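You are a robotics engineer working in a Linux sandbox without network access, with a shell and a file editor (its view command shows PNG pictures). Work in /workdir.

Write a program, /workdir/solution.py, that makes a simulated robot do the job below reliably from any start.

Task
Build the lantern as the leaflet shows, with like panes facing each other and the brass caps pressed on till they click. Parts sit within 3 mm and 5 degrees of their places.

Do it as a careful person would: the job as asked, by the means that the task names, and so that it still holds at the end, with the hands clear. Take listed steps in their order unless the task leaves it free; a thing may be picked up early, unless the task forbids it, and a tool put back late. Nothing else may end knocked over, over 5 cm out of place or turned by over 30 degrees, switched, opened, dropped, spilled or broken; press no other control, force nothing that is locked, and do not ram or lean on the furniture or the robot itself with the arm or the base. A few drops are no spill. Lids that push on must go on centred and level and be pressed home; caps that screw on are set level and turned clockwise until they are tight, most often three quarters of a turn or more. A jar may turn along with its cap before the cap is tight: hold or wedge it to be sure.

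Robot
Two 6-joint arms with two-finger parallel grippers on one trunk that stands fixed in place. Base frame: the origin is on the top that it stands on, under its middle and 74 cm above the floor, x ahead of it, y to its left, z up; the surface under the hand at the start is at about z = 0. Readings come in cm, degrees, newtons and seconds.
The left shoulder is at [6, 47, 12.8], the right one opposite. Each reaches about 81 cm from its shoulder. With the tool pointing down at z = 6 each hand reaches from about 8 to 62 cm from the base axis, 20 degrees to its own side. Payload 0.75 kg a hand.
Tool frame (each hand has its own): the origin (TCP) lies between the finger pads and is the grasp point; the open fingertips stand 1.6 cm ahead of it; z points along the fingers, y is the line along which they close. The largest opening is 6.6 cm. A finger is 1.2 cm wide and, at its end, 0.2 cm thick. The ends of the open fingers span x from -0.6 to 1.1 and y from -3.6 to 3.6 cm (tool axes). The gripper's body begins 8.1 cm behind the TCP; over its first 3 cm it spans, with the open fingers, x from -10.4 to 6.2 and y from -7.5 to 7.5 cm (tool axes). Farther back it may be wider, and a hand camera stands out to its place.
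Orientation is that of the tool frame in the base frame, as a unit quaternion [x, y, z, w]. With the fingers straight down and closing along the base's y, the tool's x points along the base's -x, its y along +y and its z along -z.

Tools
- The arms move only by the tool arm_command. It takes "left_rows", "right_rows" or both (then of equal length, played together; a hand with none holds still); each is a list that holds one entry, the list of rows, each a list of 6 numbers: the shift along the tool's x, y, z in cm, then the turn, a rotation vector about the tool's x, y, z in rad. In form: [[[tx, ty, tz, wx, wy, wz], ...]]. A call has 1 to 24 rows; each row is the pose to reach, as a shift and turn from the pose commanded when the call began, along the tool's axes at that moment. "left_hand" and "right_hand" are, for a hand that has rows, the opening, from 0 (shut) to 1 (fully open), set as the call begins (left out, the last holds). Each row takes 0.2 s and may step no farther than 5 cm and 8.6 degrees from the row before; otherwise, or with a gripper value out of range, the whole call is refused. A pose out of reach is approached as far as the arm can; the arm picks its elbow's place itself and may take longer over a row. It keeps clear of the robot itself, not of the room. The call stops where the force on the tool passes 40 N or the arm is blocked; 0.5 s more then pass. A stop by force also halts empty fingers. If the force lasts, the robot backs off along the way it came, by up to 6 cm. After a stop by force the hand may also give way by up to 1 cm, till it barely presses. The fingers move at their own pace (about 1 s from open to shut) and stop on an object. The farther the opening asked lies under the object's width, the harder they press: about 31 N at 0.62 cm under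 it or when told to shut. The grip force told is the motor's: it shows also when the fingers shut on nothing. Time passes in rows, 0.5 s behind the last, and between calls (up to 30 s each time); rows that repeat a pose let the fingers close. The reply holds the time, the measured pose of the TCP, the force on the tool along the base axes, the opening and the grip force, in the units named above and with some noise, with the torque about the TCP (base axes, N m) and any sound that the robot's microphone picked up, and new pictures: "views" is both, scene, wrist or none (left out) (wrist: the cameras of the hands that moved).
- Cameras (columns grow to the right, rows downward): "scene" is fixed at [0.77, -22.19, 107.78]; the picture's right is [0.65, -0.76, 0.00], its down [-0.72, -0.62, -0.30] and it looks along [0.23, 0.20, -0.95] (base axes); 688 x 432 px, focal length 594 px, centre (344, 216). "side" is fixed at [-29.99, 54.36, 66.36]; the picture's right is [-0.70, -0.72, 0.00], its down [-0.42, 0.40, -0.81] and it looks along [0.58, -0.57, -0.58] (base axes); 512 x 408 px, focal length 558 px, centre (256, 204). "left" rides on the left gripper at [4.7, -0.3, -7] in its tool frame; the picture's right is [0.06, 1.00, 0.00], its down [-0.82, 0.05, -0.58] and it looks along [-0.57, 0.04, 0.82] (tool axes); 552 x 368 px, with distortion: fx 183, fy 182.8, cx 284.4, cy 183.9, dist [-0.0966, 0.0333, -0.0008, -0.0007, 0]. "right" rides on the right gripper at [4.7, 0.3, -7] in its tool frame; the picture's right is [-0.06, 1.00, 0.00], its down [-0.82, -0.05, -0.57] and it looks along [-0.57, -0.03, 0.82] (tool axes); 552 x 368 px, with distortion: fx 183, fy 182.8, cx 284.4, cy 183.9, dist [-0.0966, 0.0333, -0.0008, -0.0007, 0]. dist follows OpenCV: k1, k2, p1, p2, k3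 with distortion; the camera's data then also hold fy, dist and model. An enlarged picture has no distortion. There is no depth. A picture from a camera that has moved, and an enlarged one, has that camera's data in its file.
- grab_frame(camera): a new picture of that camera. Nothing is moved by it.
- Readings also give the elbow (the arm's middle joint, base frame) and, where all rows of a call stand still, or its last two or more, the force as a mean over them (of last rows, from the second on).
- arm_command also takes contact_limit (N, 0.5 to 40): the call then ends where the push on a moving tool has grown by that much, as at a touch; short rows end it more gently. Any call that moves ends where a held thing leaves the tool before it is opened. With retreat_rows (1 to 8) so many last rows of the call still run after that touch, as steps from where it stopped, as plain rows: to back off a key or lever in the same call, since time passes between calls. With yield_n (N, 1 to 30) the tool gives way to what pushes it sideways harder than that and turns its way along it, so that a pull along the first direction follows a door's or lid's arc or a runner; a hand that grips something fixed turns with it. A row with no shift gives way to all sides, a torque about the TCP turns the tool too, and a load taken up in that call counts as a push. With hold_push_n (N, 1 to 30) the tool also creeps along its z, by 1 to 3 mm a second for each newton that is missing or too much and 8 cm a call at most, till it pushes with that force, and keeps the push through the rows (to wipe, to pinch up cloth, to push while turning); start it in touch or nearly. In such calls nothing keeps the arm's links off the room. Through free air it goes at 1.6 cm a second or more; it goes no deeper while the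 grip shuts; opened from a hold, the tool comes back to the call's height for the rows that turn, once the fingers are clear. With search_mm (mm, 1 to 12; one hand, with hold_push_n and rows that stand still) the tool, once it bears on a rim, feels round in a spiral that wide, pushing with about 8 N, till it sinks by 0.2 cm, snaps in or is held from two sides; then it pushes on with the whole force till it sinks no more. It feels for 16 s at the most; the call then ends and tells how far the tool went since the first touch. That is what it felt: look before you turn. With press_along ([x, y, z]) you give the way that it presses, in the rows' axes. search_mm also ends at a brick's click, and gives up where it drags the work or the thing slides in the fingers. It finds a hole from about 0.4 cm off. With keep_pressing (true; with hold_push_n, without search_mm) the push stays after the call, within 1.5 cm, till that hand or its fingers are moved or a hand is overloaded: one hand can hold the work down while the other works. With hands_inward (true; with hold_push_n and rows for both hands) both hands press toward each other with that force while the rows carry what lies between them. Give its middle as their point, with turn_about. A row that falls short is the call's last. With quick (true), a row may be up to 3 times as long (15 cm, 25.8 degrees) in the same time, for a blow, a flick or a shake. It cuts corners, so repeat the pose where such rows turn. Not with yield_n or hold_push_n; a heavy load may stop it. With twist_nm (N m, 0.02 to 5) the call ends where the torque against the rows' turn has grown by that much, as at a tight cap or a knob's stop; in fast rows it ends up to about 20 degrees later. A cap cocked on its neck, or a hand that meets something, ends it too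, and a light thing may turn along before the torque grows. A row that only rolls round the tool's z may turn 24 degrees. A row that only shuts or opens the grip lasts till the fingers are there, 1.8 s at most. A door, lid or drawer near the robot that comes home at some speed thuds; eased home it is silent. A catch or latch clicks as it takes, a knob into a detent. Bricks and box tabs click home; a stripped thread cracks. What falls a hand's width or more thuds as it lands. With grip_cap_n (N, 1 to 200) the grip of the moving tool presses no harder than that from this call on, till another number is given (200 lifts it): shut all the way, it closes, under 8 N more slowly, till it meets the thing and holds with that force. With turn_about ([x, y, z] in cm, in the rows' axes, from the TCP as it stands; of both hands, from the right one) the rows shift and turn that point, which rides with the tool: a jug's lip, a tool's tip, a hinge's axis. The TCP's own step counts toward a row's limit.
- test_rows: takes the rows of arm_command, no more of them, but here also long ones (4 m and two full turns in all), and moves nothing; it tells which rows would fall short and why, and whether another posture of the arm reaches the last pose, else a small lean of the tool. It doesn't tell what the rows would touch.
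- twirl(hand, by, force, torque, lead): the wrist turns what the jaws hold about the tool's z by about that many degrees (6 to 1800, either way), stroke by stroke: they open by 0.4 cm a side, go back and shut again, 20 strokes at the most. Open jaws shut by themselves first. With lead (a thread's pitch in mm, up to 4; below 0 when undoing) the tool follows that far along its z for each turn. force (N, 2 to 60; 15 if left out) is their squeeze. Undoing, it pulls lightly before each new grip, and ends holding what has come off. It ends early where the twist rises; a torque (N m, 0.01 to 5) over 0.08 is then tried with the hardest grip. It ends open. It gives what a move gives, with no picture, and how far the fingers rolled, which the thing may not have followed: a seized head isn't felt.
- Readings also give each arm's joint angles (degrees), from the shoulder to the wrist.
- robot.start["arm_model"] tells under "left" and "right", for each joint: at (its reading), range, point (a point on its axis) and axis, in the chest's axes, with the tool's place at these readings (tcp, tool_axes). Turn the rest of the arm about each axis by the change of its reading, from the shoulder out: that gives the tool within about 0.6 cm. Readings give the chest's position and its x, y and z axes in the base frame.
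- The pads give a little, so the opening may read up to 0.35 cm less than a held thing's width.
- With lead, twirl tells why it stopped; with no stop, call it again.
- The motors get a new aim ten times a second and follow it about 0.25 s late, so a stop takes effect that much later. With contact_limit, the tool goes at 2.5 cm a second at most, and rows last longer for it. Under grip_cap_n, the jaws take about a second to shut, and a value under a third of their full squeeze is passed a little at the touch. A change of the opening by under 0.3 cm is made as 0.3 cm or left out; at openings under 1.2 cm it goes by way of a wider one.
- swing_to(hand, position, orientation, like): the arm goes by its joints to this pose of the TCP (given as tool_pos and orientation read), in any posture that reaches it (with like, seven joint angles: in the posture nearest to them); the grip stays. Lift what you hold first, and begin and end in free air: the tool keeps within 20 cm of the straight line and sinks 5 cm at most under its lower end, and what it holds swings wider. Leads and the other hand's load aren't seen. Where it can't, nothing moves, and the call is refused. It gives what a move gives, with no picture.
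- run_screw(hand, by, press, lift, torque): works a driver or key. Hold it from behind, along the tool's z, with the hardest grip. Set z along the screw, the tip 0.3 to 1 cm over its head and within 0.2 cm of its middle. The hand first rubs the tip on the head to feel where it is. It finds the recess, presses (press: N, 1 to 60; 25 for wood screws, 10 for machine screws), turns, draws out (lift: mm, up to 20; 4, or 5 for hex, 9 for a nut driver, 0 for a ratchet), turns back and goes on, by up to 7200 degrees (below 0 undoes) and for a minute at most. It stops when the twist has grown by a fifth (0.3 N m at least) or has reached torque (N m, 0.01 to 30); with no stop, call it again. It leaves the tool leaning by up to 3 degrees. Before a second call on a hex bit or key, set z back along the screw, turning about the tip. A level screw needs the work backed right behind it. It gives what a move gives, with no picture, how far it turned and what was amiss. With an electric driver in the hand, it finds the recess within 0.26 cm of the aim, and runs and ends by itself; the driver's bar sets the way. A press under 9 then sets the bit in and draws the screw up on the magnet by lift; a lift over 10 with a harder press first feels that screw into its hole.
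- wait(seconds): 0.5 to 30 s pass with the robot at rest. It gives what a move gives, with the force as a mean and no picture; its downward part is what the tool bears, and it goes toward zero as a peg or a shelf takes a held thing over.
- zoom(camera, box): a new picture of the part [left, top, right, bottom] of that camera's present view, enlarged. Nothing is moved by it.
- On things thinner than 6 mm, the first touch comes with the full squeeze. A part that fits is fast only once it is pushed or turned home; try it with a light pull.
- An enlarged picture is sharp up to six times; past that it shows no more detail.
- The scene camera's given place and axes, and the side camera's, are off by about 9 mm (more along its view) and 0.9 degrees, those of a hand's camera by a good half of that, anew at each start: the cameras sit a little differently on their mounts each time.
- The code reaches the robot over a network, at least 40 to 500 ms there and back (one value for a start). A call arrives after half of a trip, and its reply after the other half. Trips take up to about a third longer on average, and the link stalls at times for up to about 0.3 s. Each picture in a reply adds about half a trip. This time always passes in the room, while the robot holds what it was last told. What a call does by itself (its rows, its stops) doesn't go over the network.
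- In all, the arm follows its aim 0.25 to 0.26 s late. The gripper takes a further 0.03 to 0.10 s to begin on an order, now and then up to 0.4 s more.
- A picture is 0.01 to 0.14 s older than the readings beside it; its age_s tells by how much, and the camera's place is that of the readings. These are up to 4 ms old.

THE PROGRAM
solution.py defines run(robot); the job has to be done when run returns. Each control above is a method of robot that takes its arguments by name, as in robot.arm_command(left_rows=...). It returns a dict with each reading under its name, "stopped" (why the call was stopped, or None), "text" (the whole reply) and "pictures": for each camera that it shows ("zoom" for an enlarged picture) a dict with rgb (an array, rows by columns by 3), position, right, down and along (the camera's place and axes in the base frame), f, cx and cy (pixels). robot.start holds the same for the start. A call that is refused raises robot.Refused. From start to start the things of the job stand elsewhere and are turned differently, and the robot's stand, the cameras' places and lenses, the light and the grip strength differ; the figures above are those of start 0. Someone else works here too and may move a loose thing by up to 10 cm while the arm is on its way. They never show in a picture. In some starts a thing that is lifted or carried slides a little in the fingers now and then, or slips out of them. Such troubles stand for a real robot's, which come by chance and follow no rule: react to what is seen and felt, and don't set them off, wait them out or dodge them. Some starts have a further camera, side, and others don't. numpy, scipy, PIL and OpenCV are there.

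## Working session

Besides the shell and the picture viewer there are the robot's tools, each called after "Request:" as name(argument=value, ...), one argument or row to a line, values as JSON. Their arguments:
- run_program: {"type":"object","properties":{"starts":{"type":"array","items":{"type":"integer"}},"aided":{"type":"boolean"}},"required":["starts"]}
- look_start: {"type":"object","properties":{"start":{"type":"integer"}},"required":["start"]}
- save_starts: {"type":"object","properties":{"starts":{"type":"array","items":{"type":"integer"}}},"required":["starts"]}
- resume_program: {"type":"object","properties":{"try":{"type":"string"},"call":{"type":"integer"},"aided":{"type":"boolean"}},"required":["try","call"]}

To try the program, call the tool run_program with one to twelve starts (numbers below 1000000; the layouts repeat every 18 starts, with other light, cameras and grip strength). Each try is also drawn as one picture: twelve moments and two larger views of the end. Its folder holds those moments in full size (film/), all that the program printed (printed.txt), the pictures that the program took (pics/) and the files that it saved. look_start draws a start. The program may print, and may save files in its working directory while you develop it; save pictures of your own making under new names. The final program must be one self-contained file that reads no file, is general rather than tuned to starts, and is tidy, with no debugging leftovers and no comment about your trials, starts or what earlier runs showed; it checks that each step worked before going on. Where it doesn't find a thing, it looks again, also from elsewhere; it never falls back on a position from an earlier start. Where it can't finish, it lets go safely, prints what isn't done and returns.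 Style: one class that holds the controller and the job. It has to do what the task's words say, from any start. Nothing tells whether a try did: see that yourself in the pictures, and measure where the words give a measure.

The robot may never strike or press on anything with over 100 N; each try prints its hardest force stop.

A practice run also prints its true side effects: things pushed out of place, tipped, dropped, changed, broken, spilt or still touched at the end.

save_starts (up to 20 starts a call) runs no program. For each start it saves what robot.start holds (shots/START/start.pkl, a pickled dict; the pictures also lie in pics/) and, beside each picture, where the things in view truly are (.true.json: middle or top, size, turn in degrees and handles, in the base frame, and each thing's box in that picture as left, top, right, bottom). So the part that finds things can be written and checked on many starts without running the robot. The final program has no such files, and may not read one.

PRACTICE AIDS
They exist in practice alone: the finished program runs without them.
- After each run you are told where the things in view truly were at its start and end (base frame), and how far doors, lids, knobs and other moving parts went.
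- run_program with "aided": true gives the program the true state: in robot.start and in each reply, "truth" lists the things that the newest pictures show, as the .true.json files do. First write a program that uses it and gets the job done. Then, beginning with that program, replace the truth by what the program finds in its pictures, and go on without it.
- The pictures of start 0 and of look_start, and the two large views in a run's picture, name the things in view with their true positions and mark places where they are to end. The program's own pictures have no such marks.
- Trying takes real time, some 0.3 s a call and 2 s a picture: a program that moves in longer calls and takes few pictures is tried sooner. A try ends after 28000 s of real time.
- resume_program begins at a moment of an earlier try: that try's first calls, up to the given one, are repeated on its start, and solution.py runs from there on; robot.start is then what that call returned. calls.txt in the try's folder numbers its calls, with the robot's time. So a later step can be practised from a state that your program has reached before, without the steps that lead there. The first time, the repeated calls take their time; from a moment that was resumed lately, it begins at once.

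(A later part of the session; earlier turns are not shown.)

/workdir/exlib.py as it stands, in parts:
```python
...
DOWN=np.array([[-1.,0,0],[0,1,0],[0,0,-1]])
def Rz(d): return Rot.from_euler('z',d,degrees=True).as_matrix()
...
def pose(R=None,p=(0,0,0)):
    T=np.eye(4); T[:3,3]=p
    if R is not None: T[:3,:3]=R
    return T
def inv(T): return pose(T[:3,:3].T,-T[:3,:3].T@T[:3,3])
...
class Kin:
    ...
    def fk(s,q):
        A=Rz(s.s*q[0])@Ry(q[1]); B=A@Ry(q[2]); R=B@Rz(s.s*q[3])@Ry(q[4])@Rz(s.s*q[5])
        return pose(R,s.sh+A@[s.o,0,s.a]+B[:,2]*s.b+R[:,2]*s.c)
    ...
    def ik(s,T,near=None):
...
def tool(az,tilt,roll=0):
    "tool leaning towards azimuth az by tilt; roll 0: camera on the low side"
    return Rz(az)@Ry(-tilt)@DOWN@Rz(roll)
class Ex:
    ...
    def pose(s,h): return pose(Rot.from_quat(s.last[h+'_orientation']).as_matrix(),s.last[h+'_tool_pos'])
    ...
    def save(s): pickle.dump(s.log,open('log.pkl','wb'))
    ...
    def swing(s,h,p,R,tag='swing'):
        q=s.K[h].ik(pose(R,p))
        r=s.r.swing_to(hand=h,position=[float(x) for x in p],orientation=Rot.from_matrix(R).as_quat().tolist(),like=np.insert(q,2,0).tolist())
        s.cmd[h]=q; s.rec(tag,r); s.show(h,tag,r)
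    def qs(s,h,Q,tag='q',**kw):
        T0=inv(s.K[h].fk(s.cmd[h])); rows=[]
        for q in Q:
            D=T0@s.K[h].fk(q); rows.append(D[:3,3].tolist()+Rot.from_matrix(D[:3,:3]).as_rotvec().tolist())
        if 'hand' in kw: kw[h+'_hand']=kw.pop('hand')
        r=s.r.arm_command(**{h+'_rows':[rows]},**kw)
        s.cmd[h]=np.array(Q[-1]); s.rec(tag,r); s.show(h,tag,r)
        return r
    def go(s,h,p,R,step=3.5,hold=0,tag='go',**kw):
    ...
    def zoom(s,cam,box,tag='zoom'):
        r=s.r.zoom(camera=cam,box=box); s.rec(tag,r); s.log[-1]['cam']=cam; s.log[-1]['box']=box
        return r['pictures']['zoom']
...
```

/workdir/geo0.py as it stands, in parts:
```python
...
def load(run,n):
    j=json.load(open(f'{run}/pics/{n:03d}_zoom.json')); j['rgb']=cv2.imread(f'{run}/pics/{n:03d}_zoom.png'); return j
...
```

```bash
cd /workdir; cat runs/005*/printed.txt | sed -e 's/ left t=[0-9.]*/ /; s/ F .*//' | cut -c1-150 | head -90
```

```text
swing right t=1.6 [ 24.32 -37.76  25.68] q [ 26.85 -28.41 111.43  -0.06  97.6   26.92] lag [-0.28 -1.08  0.14  0.06  0.33 -0.35]
swing  [28.27  9.81 19.41] q [59.   16.42 74.57  0.19 91.46 88.73] lag [ 0.27 -2.39  0.41 -0.19 -0.46  0.53]
null  [28.25  9.82 19.41] q [59.04 16.37 74.66  0.16 91.39 88.81] lag [ 0.23 -2.34  0.32 -0.16 -0.39  0.45]
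null  [28.24  9.83 19.41] q [59.04 16.33 74.69  0.16 91.38 88.81] lag [ 0.22 -2.3   0.28 -0.16 -0.39  0.45]
null  [28.23  9.84 19.41] q [59.04 16.33 74.71  0.17 91.39 88.81] lag [ 0.22 -2.29  0.27 -0.17 -0.4   0.45]
null  [28.18  9.86 19.41] q [59.07 16.28 74.79  0.18 91.39 88.82] lag [ 0.19 -2.24  0.19 -0.18 -0.4   0.44]
null  [28.17  9.87 19.41] q [59.08 16.24 74.83  0.18 91.39 88.82] lag [ 0.19 -2.21  0.15 -0.18 -0.4   0.44]
null  [28.16  9.87 19.42] q [59.08 16.23 74.83  0.18 91.4  88.83] lag [ 0.18 -2.2   0.15 -0.18 -0.4   0.44]
j0  [27.67  9.44 19.41] q [59.96 16.2  74.89  0.14 90.98 89.23] lag [ 0.31 -2.17  0.09 -0.14  0.01  0.04]
j0  [27.56  9.41 19.42] q [60.09 16.15 74.96  0.15 90.98 89.34] lag [ 0.23 -2.12  0.02 -0.15  0.02 -0.07]
j0  [27.55  9.41 19.43] q [60.1  16.12 74.98  0.14 90.99 89.13] lag [ 0.26 -2.09  0.   -0.14  0.    0.14]
j0  [27.5   9.4  19.45] q [60.18 16.08 74.98  0.14 90.99 89.11] lag [ 0.24 -2.05 -0.01 -0.14  0.    0.15]
j0  [27.48  9.41 19.47] q [60.18 16.09 74.94  0.18 91.04 89.11] lag [ 0.29 -2.05  0.04 -0.18 -0.05  0.15]
j0  [27.47  9.41 19.49] q [60.19 16.06 74.94  0.18 91.03 89.08] lag [ 0.33 -2.03  0.04 -0.18 -0.04  0.18]
j0  [27.46  9.41 19.5 ] q [60.2  16.   75.01  0.19 90.99 89.08] lag [ 0.37 -1.96 -0.03 -0.19 -0.    0.18]
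j0  [27.39  9.38 19.51] q [60.29 15.98 75.01  0.19 91.   89.11] lag [ 0.33 -1.95 -0.04 -0.19 -0.01  0.15]
j0  [27.37  9.38 19.52] q [60.3  15.97 75.02  0.2  91.01 89.12] lag [ 0.36 -1.94 -0.04 -0.2  -0.02  0.15]
j0  [27.29  9.34 19.53] q [60.42 15.96 75.02  0.21 91.02 89.22] lag [ 0.3  -1.93 -0.04 -0.21 -0.03  0.04]
j0  [27.28  9.34 19.53] q [60.45 15.9  75.09  0.19 90.98 89.23] lag [ 0.32 -1.87 -0.11 -0.19  0.01  0.03]
j0  [27.27  9.34 19.54] q [60.46 15.89 75.09  0.19 90.99 89.24] lag [ 0.36 -1.86 -0.11 -0.19  0.    0.03]
j0  [27.13  9.3  19.55] q [60.63 15.87 75.11  0.2  91.04 89.21] lag [ 0.23 -1.84 -0.13 -0.2  -0.05  0.05]
j0  [27.03  9.25 19.57] q [60.79 15.85 75.11  0.19 91.03 89.19] lag [ 0.12 -1.81 -0.13 -0.19 -0.03  0.07]
j0  [27.02  9.26 19.57] q [60.8  15.81 75.17  0.19 91.01 89.19] lag [ 0.17 -1.78 -0.19 -0.19 -0.02  0.07]
j0  [26.94  9.21 19.53] q [60.91 15.82 75.21  0.2  90.98 89.19] lag [ 0.1  -1.79 -0.23 -0.2   0.01  0.07]
j0  [26.93  9.22 19.53] q [60.92 15.78 75.26  0.2  90.96 89.2 ] lag [ 0.15 -1.75 -0.29 -0.2   0.03  0.07]
j0  [26.91  9.22 19.53] q [60.93 15.78 75.27  0.21 90.97 89.2 ] lag [ 0.18 -1.75 -0.3  -0.21  0.03  0.06]
j0  [26.91  9.23 19.53] q [60.93 15.76 75.31  0.21 90.92 89.2 ] lag [ 0.24 -1.73 -0.33 -0.21  0.08  0.07]
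j0  [26.87  9.19 19.55] q [61.   15.73 75.31  0.21 90.9  89.22] lag [ 0.21 -1.69 -0.33 -0.21  0.09  0.04]
j0  [26.86  9.19 19.57] q [61.01 15.71 75.3   0.21 90.91 89.23] lag [ 0.25 -1.68 -0.33 -0.21  0.08  0.04]
j0  [26.85  9.19 19.58] q [61.02 15.7  75.3   0.21 90.92 89.23] lag [ 0.25 -1.67 -0.33 -0.21  0.08  0.04]
j0  [26.85  9.19 19.58] q [61.02 15.7  75.3   0.21 90.92 89.23] lag [ 0.25 -1.67 -0.33 -0.21  0.08  0.04]
j0  [26.84  9.19 19.59] q [61.03 15.66 75.35  0.21 90.89 89.22] lag [ 0.24 -1.63 -0.37 -0.21  0.1   0.04]
j0  [26.83  9.19 19.6 ] q [61.04 15.62 75.37  0.22 90.89 89.22] lag [ 0.23 -1.59 -0.39 -0.22  0.1   0.04]
j5  [26.79  9.2  19.6 ] q [61.21 15.6  75.4  -0.06 90.9  91.  ] lag [ 0.05 -1.57 -0.42  0.06  0.1   0.26]
j5  [26.78  9.2  19.61] q [61.2  15.59 75.4   0.   90.9  91.  ] lag [ 0.06 -1.56 -0.42 -0.    0.09  0.37]
j5  [26.79  9.19 19.63] q [61.2  15.59 75.38 -0.   90.9  91.  ] lag [ 0.07 -1.55 -0.4   0.    0.09  0.47]
j5  [26.78  9.19 19.64] q [61.22 15.57 75.37 -0.03 90.9  91.5 ] lag [ 0.05 -1.54 -0.4   0.03  0.09  0.07]
j5  [26.77  9.19 19.65] q [61.22 15.55 75.38 -0.02 90.88 91.5 ] lag [ 0.04 -1.52 -0.4   0.02  0.11  0.17]
j5  [26.78  9.18 19.65] q [61.22 15.53 75.39 -0.02 90.86 91.5 ] lag [ 0.05 -1.5  -0.41  0.02  0.13  0.27]
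j5  [26.78  9.19 19.65] q [61.21 15.53 75.4  -0.02 90.87 91.49] lag [ 0.05 -1.5  -0.42  0.02  0.12  0.37]
j5  [26.78  9.2  19.66] q [61.21 15.51 75.4  -0.02 90.88 91.49] lag [ 0.05 -1.48 -0.42  0.02  0.11  0.47]
j5  [26.77  9.2  19.66] q [61.2  15.49 75.45 -0.   90.85 91.95] lag [ 0.06 -1.46 -0.47  0.    0.14  0.11]
j5  [26.76  9.2  19.67] q [61.22 15.48 75.45 -0.01 90.86 91.92] lag [ 0.04 -1.45 -0.47  0.01  0.13  0.24]
j5  [26.76  9.19 19.67] q [61.22 15.44 75.49 -0.01 90.78 92.03] lag [ 0.04 -1.41 -0.52  0.01  0.21  0.24]
j5  [26.73  9.21 19.67] q [61.27 15.42 75.52 -0.02 90.81 92.32] lag [-0.   -1.39 -0.54  0.02  0.18  0.04]
j5  [26.73  9.21 19.69] q [61.27 15.42 75.48 -0.02 90.87 92.32] lag [-0.   -1.39 -0.51  0.02  0.12  0.14]
j1  [26.76  9.14 19.3 ] q [61.28 15.91 75.53 -0.02 90.74 92.39] lag [-0.01  0.12 -0.55  0.02  0.25  0.07]
j1  [26.75  9.12 19.11] q [61.29 16.1  75.61  0.01 90.69 92.4 ] lag [-0.02 -0.02 -0.63 -0.01  0.3   0.07]
j1  [26.74  9.12 19.08] q [61.3  16.16 75.6   0.   90.72 92.4 ] lag [-0.03 -0.03 -0.62 -0.    0.27  0.06]
j1  [26.74  9.11 19.  ] q [61.3  16.26 75.6  -0.   90.72 92.4 ] lag [-0.04 -0.08 -0.62  0.    0.27  0.06]
j1  [26.73  9.11 18.98] q [61.31 16.28 75.61  0.   90.72 92.41] lag [-0.05 -0.04 -0.64 -0.    0.27  0.06]
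j1  [26.73  9.11 18.96] q [61.3  16.28 75.67  0.03 90.71 92.4 ] lag [-0.04  0.   -0.69 -0.03  0.28  0.06]
j1  [26.76  9.09 18.93] q [61.3  16.3  75.68 -0.01 90.59 92.4 ] lag [-0.03  0.04 -0.71  0.01  0.4   0.06]
j1  [26.8   9.07 18.76] q [61.27 16.55 75.65  0.   90.6  92.39] lag [-0.   -0.17 -0.68 -0.    0.39  0.07]
j1  [26.77  9.06 18.63] q [61.31 16.69 75.69 -0.03 90.61 92.41] lag [-0.05 -0.26 -0.71  0.03  0.38  0.06]
j1  [26.78  9.05 18.62] q [61.31 16.71 75.68 -0.04 90.6  92.41] lag [-0.05 -0.23 -0.71  0.04  0.39  0.06]
j1  [26.78  9.06 18.62] q [61.31 16.7  75.69 -0.04 90.61 92.4 ] lag [-0.04 -0.17 -0.71  0.04  0.39  0.06]
j1  [26.79  9.06 18.56] q [61.29 16.79 75.69 -0.02 90.62 92.4 ] lag [-0.02 -0.21 -0.71  0.02  0.37  0.07]
j1  [26.78  9.08 18.55] q [61.29 16.84 75.61 -0.02 90.77 92.4 ] lag [-0.02 -0.2  -0.63  0.02  0.22  0.07]
j1  [26.78  9.06 18.46] q [61.3  16.99 75.59 -0.03 90.8  92.4 ] lag [-0.04 -0.31 -0.61  0.03  0.19  0.06]
j1  [26.78  9.05 18.46] q [61.3  17.01 75.53 -0.02 90.8  92.4 ] lag [-0.04 -0.28 -0.56  0.02  0.19  0.06]
j1  [26.78  9.04 18.46] q [61.31 17.02 75.53 -0.02 90.79 92.4 ] lag [-0.04 -0.23 -0.55  0.02  0.2   0.06]
j4  [26.49  9.54 18.45] q [61.3  17.13 75.48  0.03 92.58 92.41] lag [-0.04 -0.34 -0.51 -0.03  0.41  0.05]
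j4  [26.47  9.57 18.45] q [61.31 17.16 75.46  0.03 92.69 92.41] lag [-0.04 -0.38 -0.48 -0.03  0.4   0.05]
j4  [26.47  9.57 18.45] q [61.31 17.18 75.42  0.03 92.72 92.41] lag [-0.04 -0.4  -0.44 -0.03  0.47  0.05]
j4  [26.46  9.58 18.43] q [61.32 17.17 75.48  0.02 92.72 92.42] lag [-0.05 -0.39 -0.5  -0.02  0.57  0.05]
j4  [26.46  9.59 18.41] q [61.31 17.18 75.5   0.02 92.72 92.41] lag [-0.05 -0.4  -0.52 -0.02  0.68  0.05]
j4  [26.44  9.6  18.41] q [61.33 17.2  75.48  0.02 92.81 92.42] lag [-0.06 -0.42 -0.51 -0.02  0.68  0.04]
j4  [26.31  9.81 18.4 ] q [61.34 17.22 75.5   0.01 93.49 92.43] lag [-0.08 -0.44 -0.53 -0.01  0.1   0.04]
j4  [26.32  9.8  18.41] q [61.34 17.22 75.49  0.01 93.49 92.42] lag [-0.07 -0.44 -0.51 -0.01  0.2   0.04]
j4  [26.33  9.8  18.41] q [61.33 17.23 75.48  0.   93.49 92.42] lag [-0.07 -0.44 -0.51 -0.    0.31  0.04]
j4  [26.33  9.79 18.41] q [61.34 17.28 75.41  0.   93.52 92.42] lag [-0.07 -0.5  -0.43 -0.    0.37  0.04]
j4  [26.33  9.8  18.41] q [61.33 17.28 75.41  0.   93.53 92.42] lag [-0.07 -0.5  -0.44 -0.    0.46  0.04]
j4  [26.31  9.86 18.4 ] q [61.31 17.29 75.42  0.02 93.7  92.41] lag [-0.05 -0.51 -0.44 -0.02  0.39  0.05]
j4  [26.35  9.88 18.42] q [61.27 17.3  75.38 -0.   93.79 92.4 ] lag [-0.01 -0.52 -0.4   0.    0.4   0.06]
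slow  [26.34  9.88 18.43] q [61.28 17.29 75.38  0.   93.79 92.4 ] lag [ 0.03 -0.51 -0.4  -0.    0.4   0.06]
slow  [26.33  9.87 18.4 ] q [61.29 17.32 75.39  0.01 93.78 92.41] lag [ 0.07 -0.53 -0.41 -0.01  0.41  0.06]
slow  [26.26  9.84 18.38] q [61.4  17.36 75.38  0.   93.81 92.51] lag [ 0.02 -0.58 -0.4  -0.    0.38 -0.05]
slow  [26.25  9.83 18.36] q [61.42 17.38 75.38 -0.02 93.8  92.52] lag [ 0.04 -0.6  -0.4   0.02  0.39 -0.06]
slow  [26.21  9.82 18.38] q [61.49 17.42 75.28 -0.04 93.97 92.61] lag [ 0.02 -0.64 -0.3   0.04  0.22 -0.15]
slow  [26.21  9.8  18.38] q [61.5  17.49 75.19 -0.04 94.   92.61] lag [ 0.06 -0.7  -0.22  0.04  0.19 -0.15]
slow  [26.19  9.8  18.35] q [61.53 17.48 75.26 -0.04 93.97 92.59] lag [ 0.09 -0.7  -0.29  0.04  0.22 -0.12]
slow  [26.12  9.75 18.33] q [61.63 17.5  75.26 -0.02 93.95 92.72] lag [ 0.04 -0.72 -0.29  0.02  0.24 -0.26]
slow  [26.1   9.75 18.31] q [61.66 17.51 75.3  -0.01 93.93 92.73] lag [ 0.06 -0.73 -0.33  0.01  0.26 -0.27]
slow  [26.03  9.74 18.31] q [61.71 17.49 75.33  0.06 93.94 92.39] lag [ 0.05 -0.71 -0.35 -0.06  0.25  0.07]
```

```bash
cd /workdir; cat >> exlib.py <<'E'
CAL={'left':(np.array([-2.27,-0.83,0.43,6.5,0.66,-0.68]),np.array([0.06,0.3,-0.38])),'right':(np.array([-0.09,-0.24,0.2,0.24,-0.82,-2.37]),np.array([-0.19,0.07,0.01]))}
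def true(e,h,q=None):
    T=e.K[h].fk((e.q(h) if q is None else q)+CAL[h][0]); T[:3,3]+=CAL[h][1]; return T
def tq(e,h,T): 
    T=T.copy(); T[:3,3]-=CAL[h][1]; return e.K[h].ik(T,e.cmd[h])-CAL[h][0]
def tswing(e,h,p,R):
    T=pose(R,np.array(p)-CAL[h][1]); T=e.K[h].fk(e.K[h].ik(T)-CAL[h][0]); e.swing(h,T[:3,3],T[:3,:3])
def tgo(e,h,p,R,fix=1,step=2.5,**kw):
    q=tq(e,h,pose(R,p)); T=e.K[h].fk(q+np.array([0,-1,-.4,0,0,0]))
    r=e.go(h,T[:3,3],T[:3,:3],step=step,**kw)
    for k in range(fix):
        r=e.qs(h,[e.cmd[h]+q-e.q(h)],tag='fix')
    print('   true',true(e,h)[:3,3],'want',p)
    return r
def aim(e,cam,P,zoom,tag):
    p=e.log[0]['pictures'][cam]
    if cam in CAL:
        T=true(e,cam)@inv(pose(Rot.from_quat(e.log[0][cam+'_orientation']).as_matrix(),e.log[0][cam+'_tool_pos']))@pose(np.array([p['right'],p['down'],p['along']]).T,p['position'])
    else: T=pose(np.array([p['right'],p['down'],p['along']]).T,p['position'])
    c=T[:3,:3].T@(np.array(P)-T[:3,3]); u=c[:2]/c[2]
    if cam in CAL: r2=u@u; u=u*(1-.0966*r2+.0333*r2*r2)
    u=u*p['f']+[p['cx'],p['cy']]; h,w=p['rgb'].shape[:2]
    a,b=w/zoom/2,h/zoom/2; u=np.clip(u,[a,b],[w-a,h-b])
    return e.zoom(cam,[int(u[0]-a),int(u[1]-b),int(u[0]+a),int(u[1]+b)],tag)
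E
cat > ex3.py <<'E'
def run(robot):
    e=Ex(robot)
    try:
        tswing(e,'right',[28,-22,24],tool(90,55))
        tswing(e,'left',[30,14,22],DOWN)
        for yaw in (0,90,180):
            tgo(e,'left',[30,14,22],Rz(yaw)@DOWN,fix=0)
            aim(e,'right',[30,14,32],2.5,'grip')
        tgo(e,'left',[37,13.5,21],DOWN)
        aim(e,'left',[37,16,12],2,'rack')
        tgo(e,'left',[37,13.5,17],DOWN,hand=0.6)
        aim(e,'left',[37,13.5,14],3,'posttop')
        tgo(e,'left',[37,13.5,12.5],DOWN)
        e.qs('left',[e.cmd['left']]*6,hand=0.0)
        aim(e,'left',[37,13.5,9],1.5,'held')
        tgo(e,'left',[37,13.5,22],DOWN,fix=0)
        aim(e,'left',[37,13.5,18],1.5,'held')
        tswing(e,'right',[28,-9,14],tool(90,55))
        for yaw in (0,90,180):
            tgo(e,'left',[28,5,21],Rz(yaw)@DOWN,fix=0)
            aim(e,'right',[28,5,16],2,'post')
            aim(e,'right',[28,5,11],6,'tenon')
        aim(e,'scene',[37,13.5,3],6,'hole')
        tgo(e,'left',[28,12,24],DOWN,fix=0)
        tswing(e,'right',[30,-19.5,22],DOWN)
        aim(e,'right',[36,-24,8],2,'panes')
        tgo(e,'right',[36,-19.5,15],DOWN,hand=0.5)
        tgo(e,'right',[36,-19.5,10],DOWN)
        e.qs('right',[e.cmd['right']]*6,hand=0.0)
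        aim(e,'right',[36,-19.5,5],1.5,'held')
        tgo(e,'right',[36,-19.5,22],DOWN,fix=0)
        tgo(e,'right',[28,-14,22],DOWN,fix=0)
        tgo(e,'left',[28,5,24],tool(-90,50),fix=0)
        aim(e,'left',[28,-14,18],3,'pane')
        aim(e,'left',[32,-14,14],6,'pane')
        tgo(e,'right',[28,-14,22],Rz(80)@DOWN,fix=0)
        aim(e,'left',[28,-10,17],3,'pane')
        aim(e,'left',[28,-10,14],6,'pane')
    finally: e.save()
E
cat exlib.py ex3.py > solution.py
cat > sheet.py <<'E'
import pickle,cv2,numpy as np,sys
def sheet(ims,name,cols=3,size=(552,372)):
    ims=[cv2.resize(i,size) for i in ims]
    while len(ims)%cols: ims.append(np.zeros_like(ims[0]))
    cv2.imwrite(name,np.vstack([np.hstack(ims[i:i+cols]) for i in range(0,len(ims),cols)]))
if __name__=='__main__':
    L=pickle.load(open(sys.argv[1]+'/log.pkl','rb'))
    ims=[]
    for i,e in enumerate(L):
        if 'cam' in e:
            im=list(e['pictures'].values())[0]['rgb'][:,:,::-1].copy()
            cv2.putText(im,f"{i} {e['tag']} {e['cam']}",(5,18),0,.55,(0,255,255),1); ims.append(im)
    for k in range(0,len(ims),12): sheet(ims[k:k+12],f'v/s{k//12}.png')
    print(len(ims))
E
```

```text
(no output)
```

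Request:
run_program(
  starts=[0],
)

```text
start 0: the program crashed; ended at 18 s after 10 calls; force stops 0; side effects: none; picture: runs/006_start0/film.png
truly, at the start (base frame, cm): battery candle middle [31.7, 11.2, 4.4], turned 170.0 degrees; grooved post middle [37.0, 33.0, 8.8], turned -90.0 degrees; grooved post middle [37.0, 26.5, 8.8], turned -90.0 degrees; grooved post middle [37.0, 20.0, 8.8], turned -90.0 degrees; grooved post middle [37.0, 13.5, 8.8], turned -90.0 degrees; orange resin pane middle [36.0, -19.5, 6.6], turned 0.0 degrees; teal resin pane middle [36.0, -25.7, 6.6], turned 0.0 degrees; orange resin pane middle [36.0, -31.9, 6.6], turned 0.0 degrees; teal resin pane middle [36.0, -38.1, 6.6], turned 0.0 degrees; lantern top frame middle [23.0, 25.0, 3.0], turned -90.0 degrees; lantern lid middle [26.1, -19.9, 3.5], turned -175.0 degrees; brass cap middle [22.2, -40.4, 2.4], turned -150.0 degrees; brass cap middle [41.3, -44.7, 1.0], turned 62.0 degrees; brass cap middle [39.1, 6.7, 2.4], turned 16.0 degrees; brass cap middle [40.9, -2.8, 2.4], turned 50.0 degrees; lantern base middle [28.5, -3.0, 2.9], turned -90.0 degrees
truly, at the end (base frame, cm): battery candle middle [31.7, 11.2, 4.4], turned 170.0 degrees; grooved post middle [37.0, 33.0, 8.8], turned -90.0 degrees; grooved post middle [37.0, 26.5, 8.8], turned -90.0 degrees; grooved post middle [37.0, 20.0, 8.8], turned -90.0 degrees; grooved post middle [37.0, 13.5, 8.8], turned -90.0 degrees; orange resin pane middle [36.0, -19.5, 6.6], turned 0.0 degrees; teal resin pane middle [36.0, -25.7, 6.6], turned 0.0 degrees; orange resin pane middle [36.0, -31.9, 6.6], turned 0.0 degrees; teal resin pane middle [36.0, -38.1, 6.6], turned 0.0 degrees; lantern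 top frame middle [23.0, 25.0, 3.0], turned -90.0 degrees; lantern lid middle [26.1, -19.9, 3.5], turned -175.0 degrees; brass cap middle [22.2, -40.4, 2.4], turned -150.0 degrees; brass cap middle [39.1, 6.7, 2.4], turned 16.0 degrees; brass cap middle [40.9, -2.8, 2.4], turned 50.0 degrees; lantern base middle [28.5, -3.0, 2.9], turned -90.0 degrees; lantern parts board middle [28.5, -3.0, 1.6], turned -90.0 degrees
swing right t=2.6 [ 28.03 -21.94  23.15] q [ 21.58 -19.5  125.1   56.62  65.73 -87.26] lag [-0.39 -1.4   0.28  0.91 -0.29 -0.64] F [8.8, 4.3, 2.6] w 6.59  
swing left t=3.9 [31.04 13.41 20.71] q [56.32 12.78 77.57 -6.38 91.39 54.51] lag [ 0.23 -2.04  0.11 -0.12 -0.08  0.45] F [8.7, -10.8, 5.4] w 6.59  
go left t=4.9 [30.94 13.59 21.5 ] q [56.38 11.56 77.79 -6.52 91.24 54.62] lag [ 0.18 -1.81 -0.51  0.02  0.07  0.35] F [4.8, -8.4, 1.3] w 6.59  
   true [30.18 13.98 21.36] want [30, 14, 22]
go left t=8.7 [30.92 13.6  21.55] q [ 56.38  11.44  77.83  -6.51  91.22 144.55] lag [ 0.18 -1.7  -0.55  0.01  0.1   0.42] F [3.6, -7.5, 1.4] w 6.59  
   true [30.16 14.   21.42] want [30, 14, 22]
go left t=11.1 [30.9  13.6  21.65] q [ 56.39  11.39  77.72  -6.47  91.32 175.31] lag [   0.16   -1.65   -0.43   -0.03   -0.01 -300.34] F [-3.6, 4.2, -7.7] w 6.59  ['left hand out of reach, approached as far as the arm can: row 5 (row 5: joint 6 at its end (1 is at the shoulder); short by 0.1 cm and 7.0 degrees)']
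   true [30.14 13.99 21.52] want [30, 14, 22]
go left t=17.0 [33.95  7.81 20.82] q [57.49 25.24 58.55 -7.23 95.97 -3.3 ] lag [-7.69 -5.27  5.8   0.73 -1.95 51.51] F [-9.6, 15.3, -7.8] w 6.59  
Traceback (most recent call last):
  File "solution.py", line 120, in run
    tgo(e,'left',[37,13.5,21],DOWN)
    ~~~^^^^^^^^^^^^^^^^^^^^^^^^^^^^
  File "solution.py", line 99, in tgo
    r=e.qs(h,[e.cmd[h]+q-e.q(h)],tag='fix')
  File "solution.py", line 70, in qs
    r=s.r.arm_command(**{h+'_rows':[rows]},**kw)
Refused: row 1 steps farther than a row can; nothing moved
```

```bash
cd /workdir; python3 sheet.py runs/006_start0; grep -E "true|stop|reach" runs/006*/printed.txt | cut -c1-250
```

```text
3
   true [30.18 13.98 21.36] want [30, 14, 22]
   true [30.16 14.   21.42] want [30, 14, 22]
go left t=11.1 [30.9  13.6  21.65] q [ 56.39  11.39  77.72  -6.47  91.32 175.31] lag [   0.16   -1.65   -0.43   -0.03   -0.01 -300.34] F [-3.6, 4.2, -7.7] w 6.59  ['left hand out of reach, approached as far as the arm can: row 5 (row 5: joint 6 at it
   true [30.14 13.99 21.52] want [30, 14, 22]
```

View /workdir/v/s0.png

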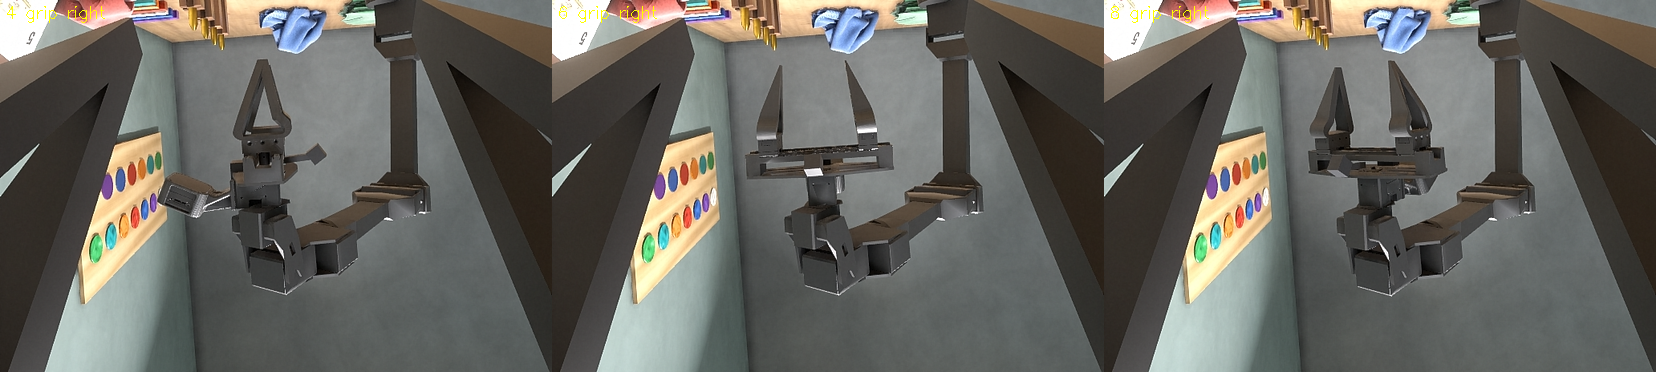

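View /workdir/v/s1.png

```text
The path /workdir/v/s1.png does not exist. Please provide a valid path.
```

```bash
cd /workdir; sed -i 's/for yaw in (0,90,180):/for yaw in (0,-90,-179):/; s/aim(e,.right.,\[30,14,32\],2.5,.grip.)/aim(e,"right",[30,14,28],4,"grip")/' ex3.py; cat exlib.py ex3.py > solution.py
```

```text
(no output)
```

Request:
run_program(
  starts=[0],
)

```text
start 0: the program ran to its end; ended at 73 s after 48 calls; force stops 0; side effects: lantern post3 is still touched; lantern pane0 is still touched; picture: runs/007_start0/film.png
truly, at the start (base frame, cm): battery candle middle [31.7, 11.2, 4.4], turned 170.0 degrees; grooved post middle [37.0, 33.0, 8.8], turned -90.0 degrees; grooved post middle [37.0, 26.5, 8.8], turned -90.0 degrees; grooved post middle [37.0, 20.0, 8.8], turned -90.0 degrees; grooved post middle [37.0, 13.5, 8.8], turned -90.0 degrees; orange resin pane middle [36.0, -19.5, 6.6], turned 0.0 degrees; teal resin pane middle [36.0, -25.7, 6.6], turned 0.0 degrees; orange resin pane middle [36.0, -31.9, 6.6], turned 0.0 degrees; teal resin pane middle [36.0, -38.1, 6.6], turned 0.0 degrees; lantern top frame middle [23.0, 25.0, 3.0], turned -90.0 degrees; lantern lid middle [26.1, -19.9, 3.5], turned -175.0 degrees; brass cap middle [22.2, -40.4, 2.4], turned -150.0 degrees; brass cap middle [41.3, -44.7, 1.0], turned 62.0 degrees; brass cap middle [39.1, 6.7, 2.4], turned 16.0 degrees; brass cap middle [40.9, -2.8, 2.4], turned 50.0 degrees; lantern base middle [28.5, -3.0, 2.9], turned -90.0 degrees
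truly, at the end (base frame, cm): battery candle middle [31.7, 11.2, 4.4], turned 170.0 degrees; grooved post middle [37.0, 33.0, 8.8], turned -90.0 degrees; grooved post middle [37.0, 26.5, 8.8], turned -90.0 degrees; grooved post middle [37.0, 20.0, 8.8], turned -90.0 degrees; grooved post middle [28.1, 2.4, 22.5], turned -179.0 degrees; orange resin pane middle [28.0, -13.7, 18.4], turned 80.0 degrees; teal resin pane middle [36.0, -25.7, 6.6], turned 0.0 degrees; orange resin pane middle [36.0, -31.9, 6.6], turned 0.0 degrees; teal resin pane middle [36.0, -38.1, 6.6], turned 0.0 degrees; lantern top frame middle [23.0, 25.0, 3.0], turned -90.0 degrees; lantern lid middle [26.1, -19.9, 3.5], turned -175.0 degrees; brass cap middle [22.2, -40.4, 2.4], turned -150.0 degrees; brass cap middle [41.3, -44.7, 1.0], turned 62.0 degrees; brass cap middle [39.1, 6.7, 2.4], turned 16.0 degrees; brass cap middle [40.9, -2.8, 2.4], turned 50.0 degrees; lantern base middle [28.5, -3.0, 2.9], turned -90.0 degrees
2  -1.88 -0.07  0.7   0.16] F [-8.0, 15.9, -7.3] w 2.11  
   true [28.    5.4  21.22] want [28, 5, 21]
go left t=38.2 [28.49  4.47 21.28] q [ 64.82  25.02  57.96  -6.52  96.44 -26.41] lag [ 0.04 -0.62 -0.54  0.02  0.08 -0.32] F [-0.9, 0.3, 2.7] w 2.11  
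   true [28.    5.08 21.24] want [28, 5, 21]
go left t=42.4 [28.48  4.43 21.18] q [  64.84   25.06   58.09   -6.5    96.22 -115.37] lag [ 0.01 -0.67 -0.67  0.    0.3  -0.36] F [-3.2, 6.2, -3.8] w 2.11  
   true [28.    5.02 21.14] want [28, 5, 21]
go left t=49.4 [28.81 11.09 23.61] q [60.55 13.41 71.11 -6.41 95.81 58.41] lag [-0.14 -2.22  0.35 -0.09 -0.11  0.41] F [7.1, -12.7, 3.9] w 2.11  
   true [28.1  11.57 23.5 ] want [28, 12, 24]
swing right t=52.4 [ 29.99 -19.86  21.34] q [48.61  1.59 90.91 -0.18 89.01 50.73] lag [ 0.07 -0.15 -0.98 -0.06  0.48  0.23] F [-6.8, -7.4, -5.7] w 6.59  
go right t=54.5 [ 35.77 -19.82  15.78] q [42.55  9.75 91.01 -0.29 79.52 44.62] lag [-0.2   0.22 -0.42  0.05 -0.62  0.01] F [-2.1, -1.3, 1.7] w 3.31  
fix right t=55.6 [ 36.22 -19.63  14.83] q [42.33 11.07 91.03 -0.31 78.33 44.59] lag [-0.19  0.12 -0.47  0.13 -0.05  0.04] F [-2.0, -1.0, 3.2] w 3.31  
   true [ 36.16 -19.4   14.91] want [36, -19.5, 15]
go right t=56.8 [ 36.28 -19.55  10.79] q [42.33 13.01 96.3  -0.3  70.69 44.71] lag [ 0.02 -0.38  0.48  0.06 -0.64 -0.08] F [1.0, 0.1, 4.2] w 3.31  
fix right t=57.9 [ 35.95 -19.84   9.88] q [42.33 13.15 97.97 -0.3  69.39 44.71] lag [ 0.04  0.1  -0.31  0.12  0.03 -0.16] F [0.1, 0.8, 4.8] w 3.31  
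   true [ 35.9  -19.64   9.95] want [36, -19.5, 10]
q right t=60.5 [ 35.94 -19.85   9.73] q [42.33 13.33 97.99 -0.28 69.39 44.71] lag [ 0.04 -0.08 -0.33  0.1   0.03 -0.16] F [-2.0, -0.1, 5.1] w 0.51  
go right t=63.0 [ 35.97 -19.74  20.97] q [42.38 10.28 80.35 -0.2  91.4  44.83] lag [-0.04 -1.6  -1.45 -0.04  0.47 -0.21] F [-0.3, 0.2, -7.0] w 0.49  
   true [ 35.89 -19.54  21.03] want [36, -19.5, 22]
go right t=64.6 [ 28.18 -13.99  21.44] q [56.26  8.61 81.71 -0.32 91.43 58.73] lag [-0.15 -2.09  0.09  0.08 -0.29 -0.33] F [6.8, 9.6, 1.5] w 0.49  
   true [ 28.07 -13.76  21.5 ] want [28, -14, 22]
go left t=68.1 [27.38  4.5  24.15] q [ 53.55  -1.44 101.26  35.23  44.37 -59.08] lag [-0.38  0.08  0.04  1.26  0.09 -1.16] F [-0.1, -2.2, 3.8] w 2.11  
   true [27.85  5.09 25.01] want [28, 5, 24]
go right t=71.9 [ 28.17 -14.06  21.49] q [ 56.17   8.4   81.87  -0.21  91.37 -21.28] lag [-0.05 -1.88 -0.07 -0.03 -0.23 -0.32] F [4.5, 8.3, 1.3] w 0.49  
   true [ 28.06 -13.83  21.56] want [28, -14, 22]
```

```bash
cd /workdir; python3 sheet.py runs/007_start0; grep -E "true|stop|reach" runs/007*/printed.txt | cut -c1-250
```

```text
20
   true [30.13 13.96 21.34] want [30, 14, 22]
   true [30.12 13.98 21.44] want [30, 14, 22]
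   true [30.14 13.98 21.51] want [30, 14, 22]
   true [36.88 13.53 21.17] want [37, 13.5, 21]
   true [37.02 13.44 17.23] want [37, 13.5, 17]
   true [37.03 13.44 12.49] want [37, 13.5, 12.5]
   true [37.12 13.33 20.95] want [37, 13.5, 22]
   true [28.    5.4  21.22] want [28, 5, 21]
   true [28.    5.08 21.24] want [28, 5, 21]
   true [28.    5.02 21.14] want [28, 5, 21]
   true [28.1  11.57 23.5 ] want [28, 12, 24]
   true [ 36.16 -19.4   14.91] want [36, -19.5, 15]
   true [ 35.9  -19.64   9.95] want [36, -19.5, 10]
   true [ 35.89 -19.54  21.03] want [36, -19.5, 22]
   true [ 28.07 -13.76  21.5 ] want [28, -14, 22]
   true [27.85  5.09 25.01] want [28, 5, 24]
   true [ 28.06 -13.83  21.56] want [28, -14, 22]
```

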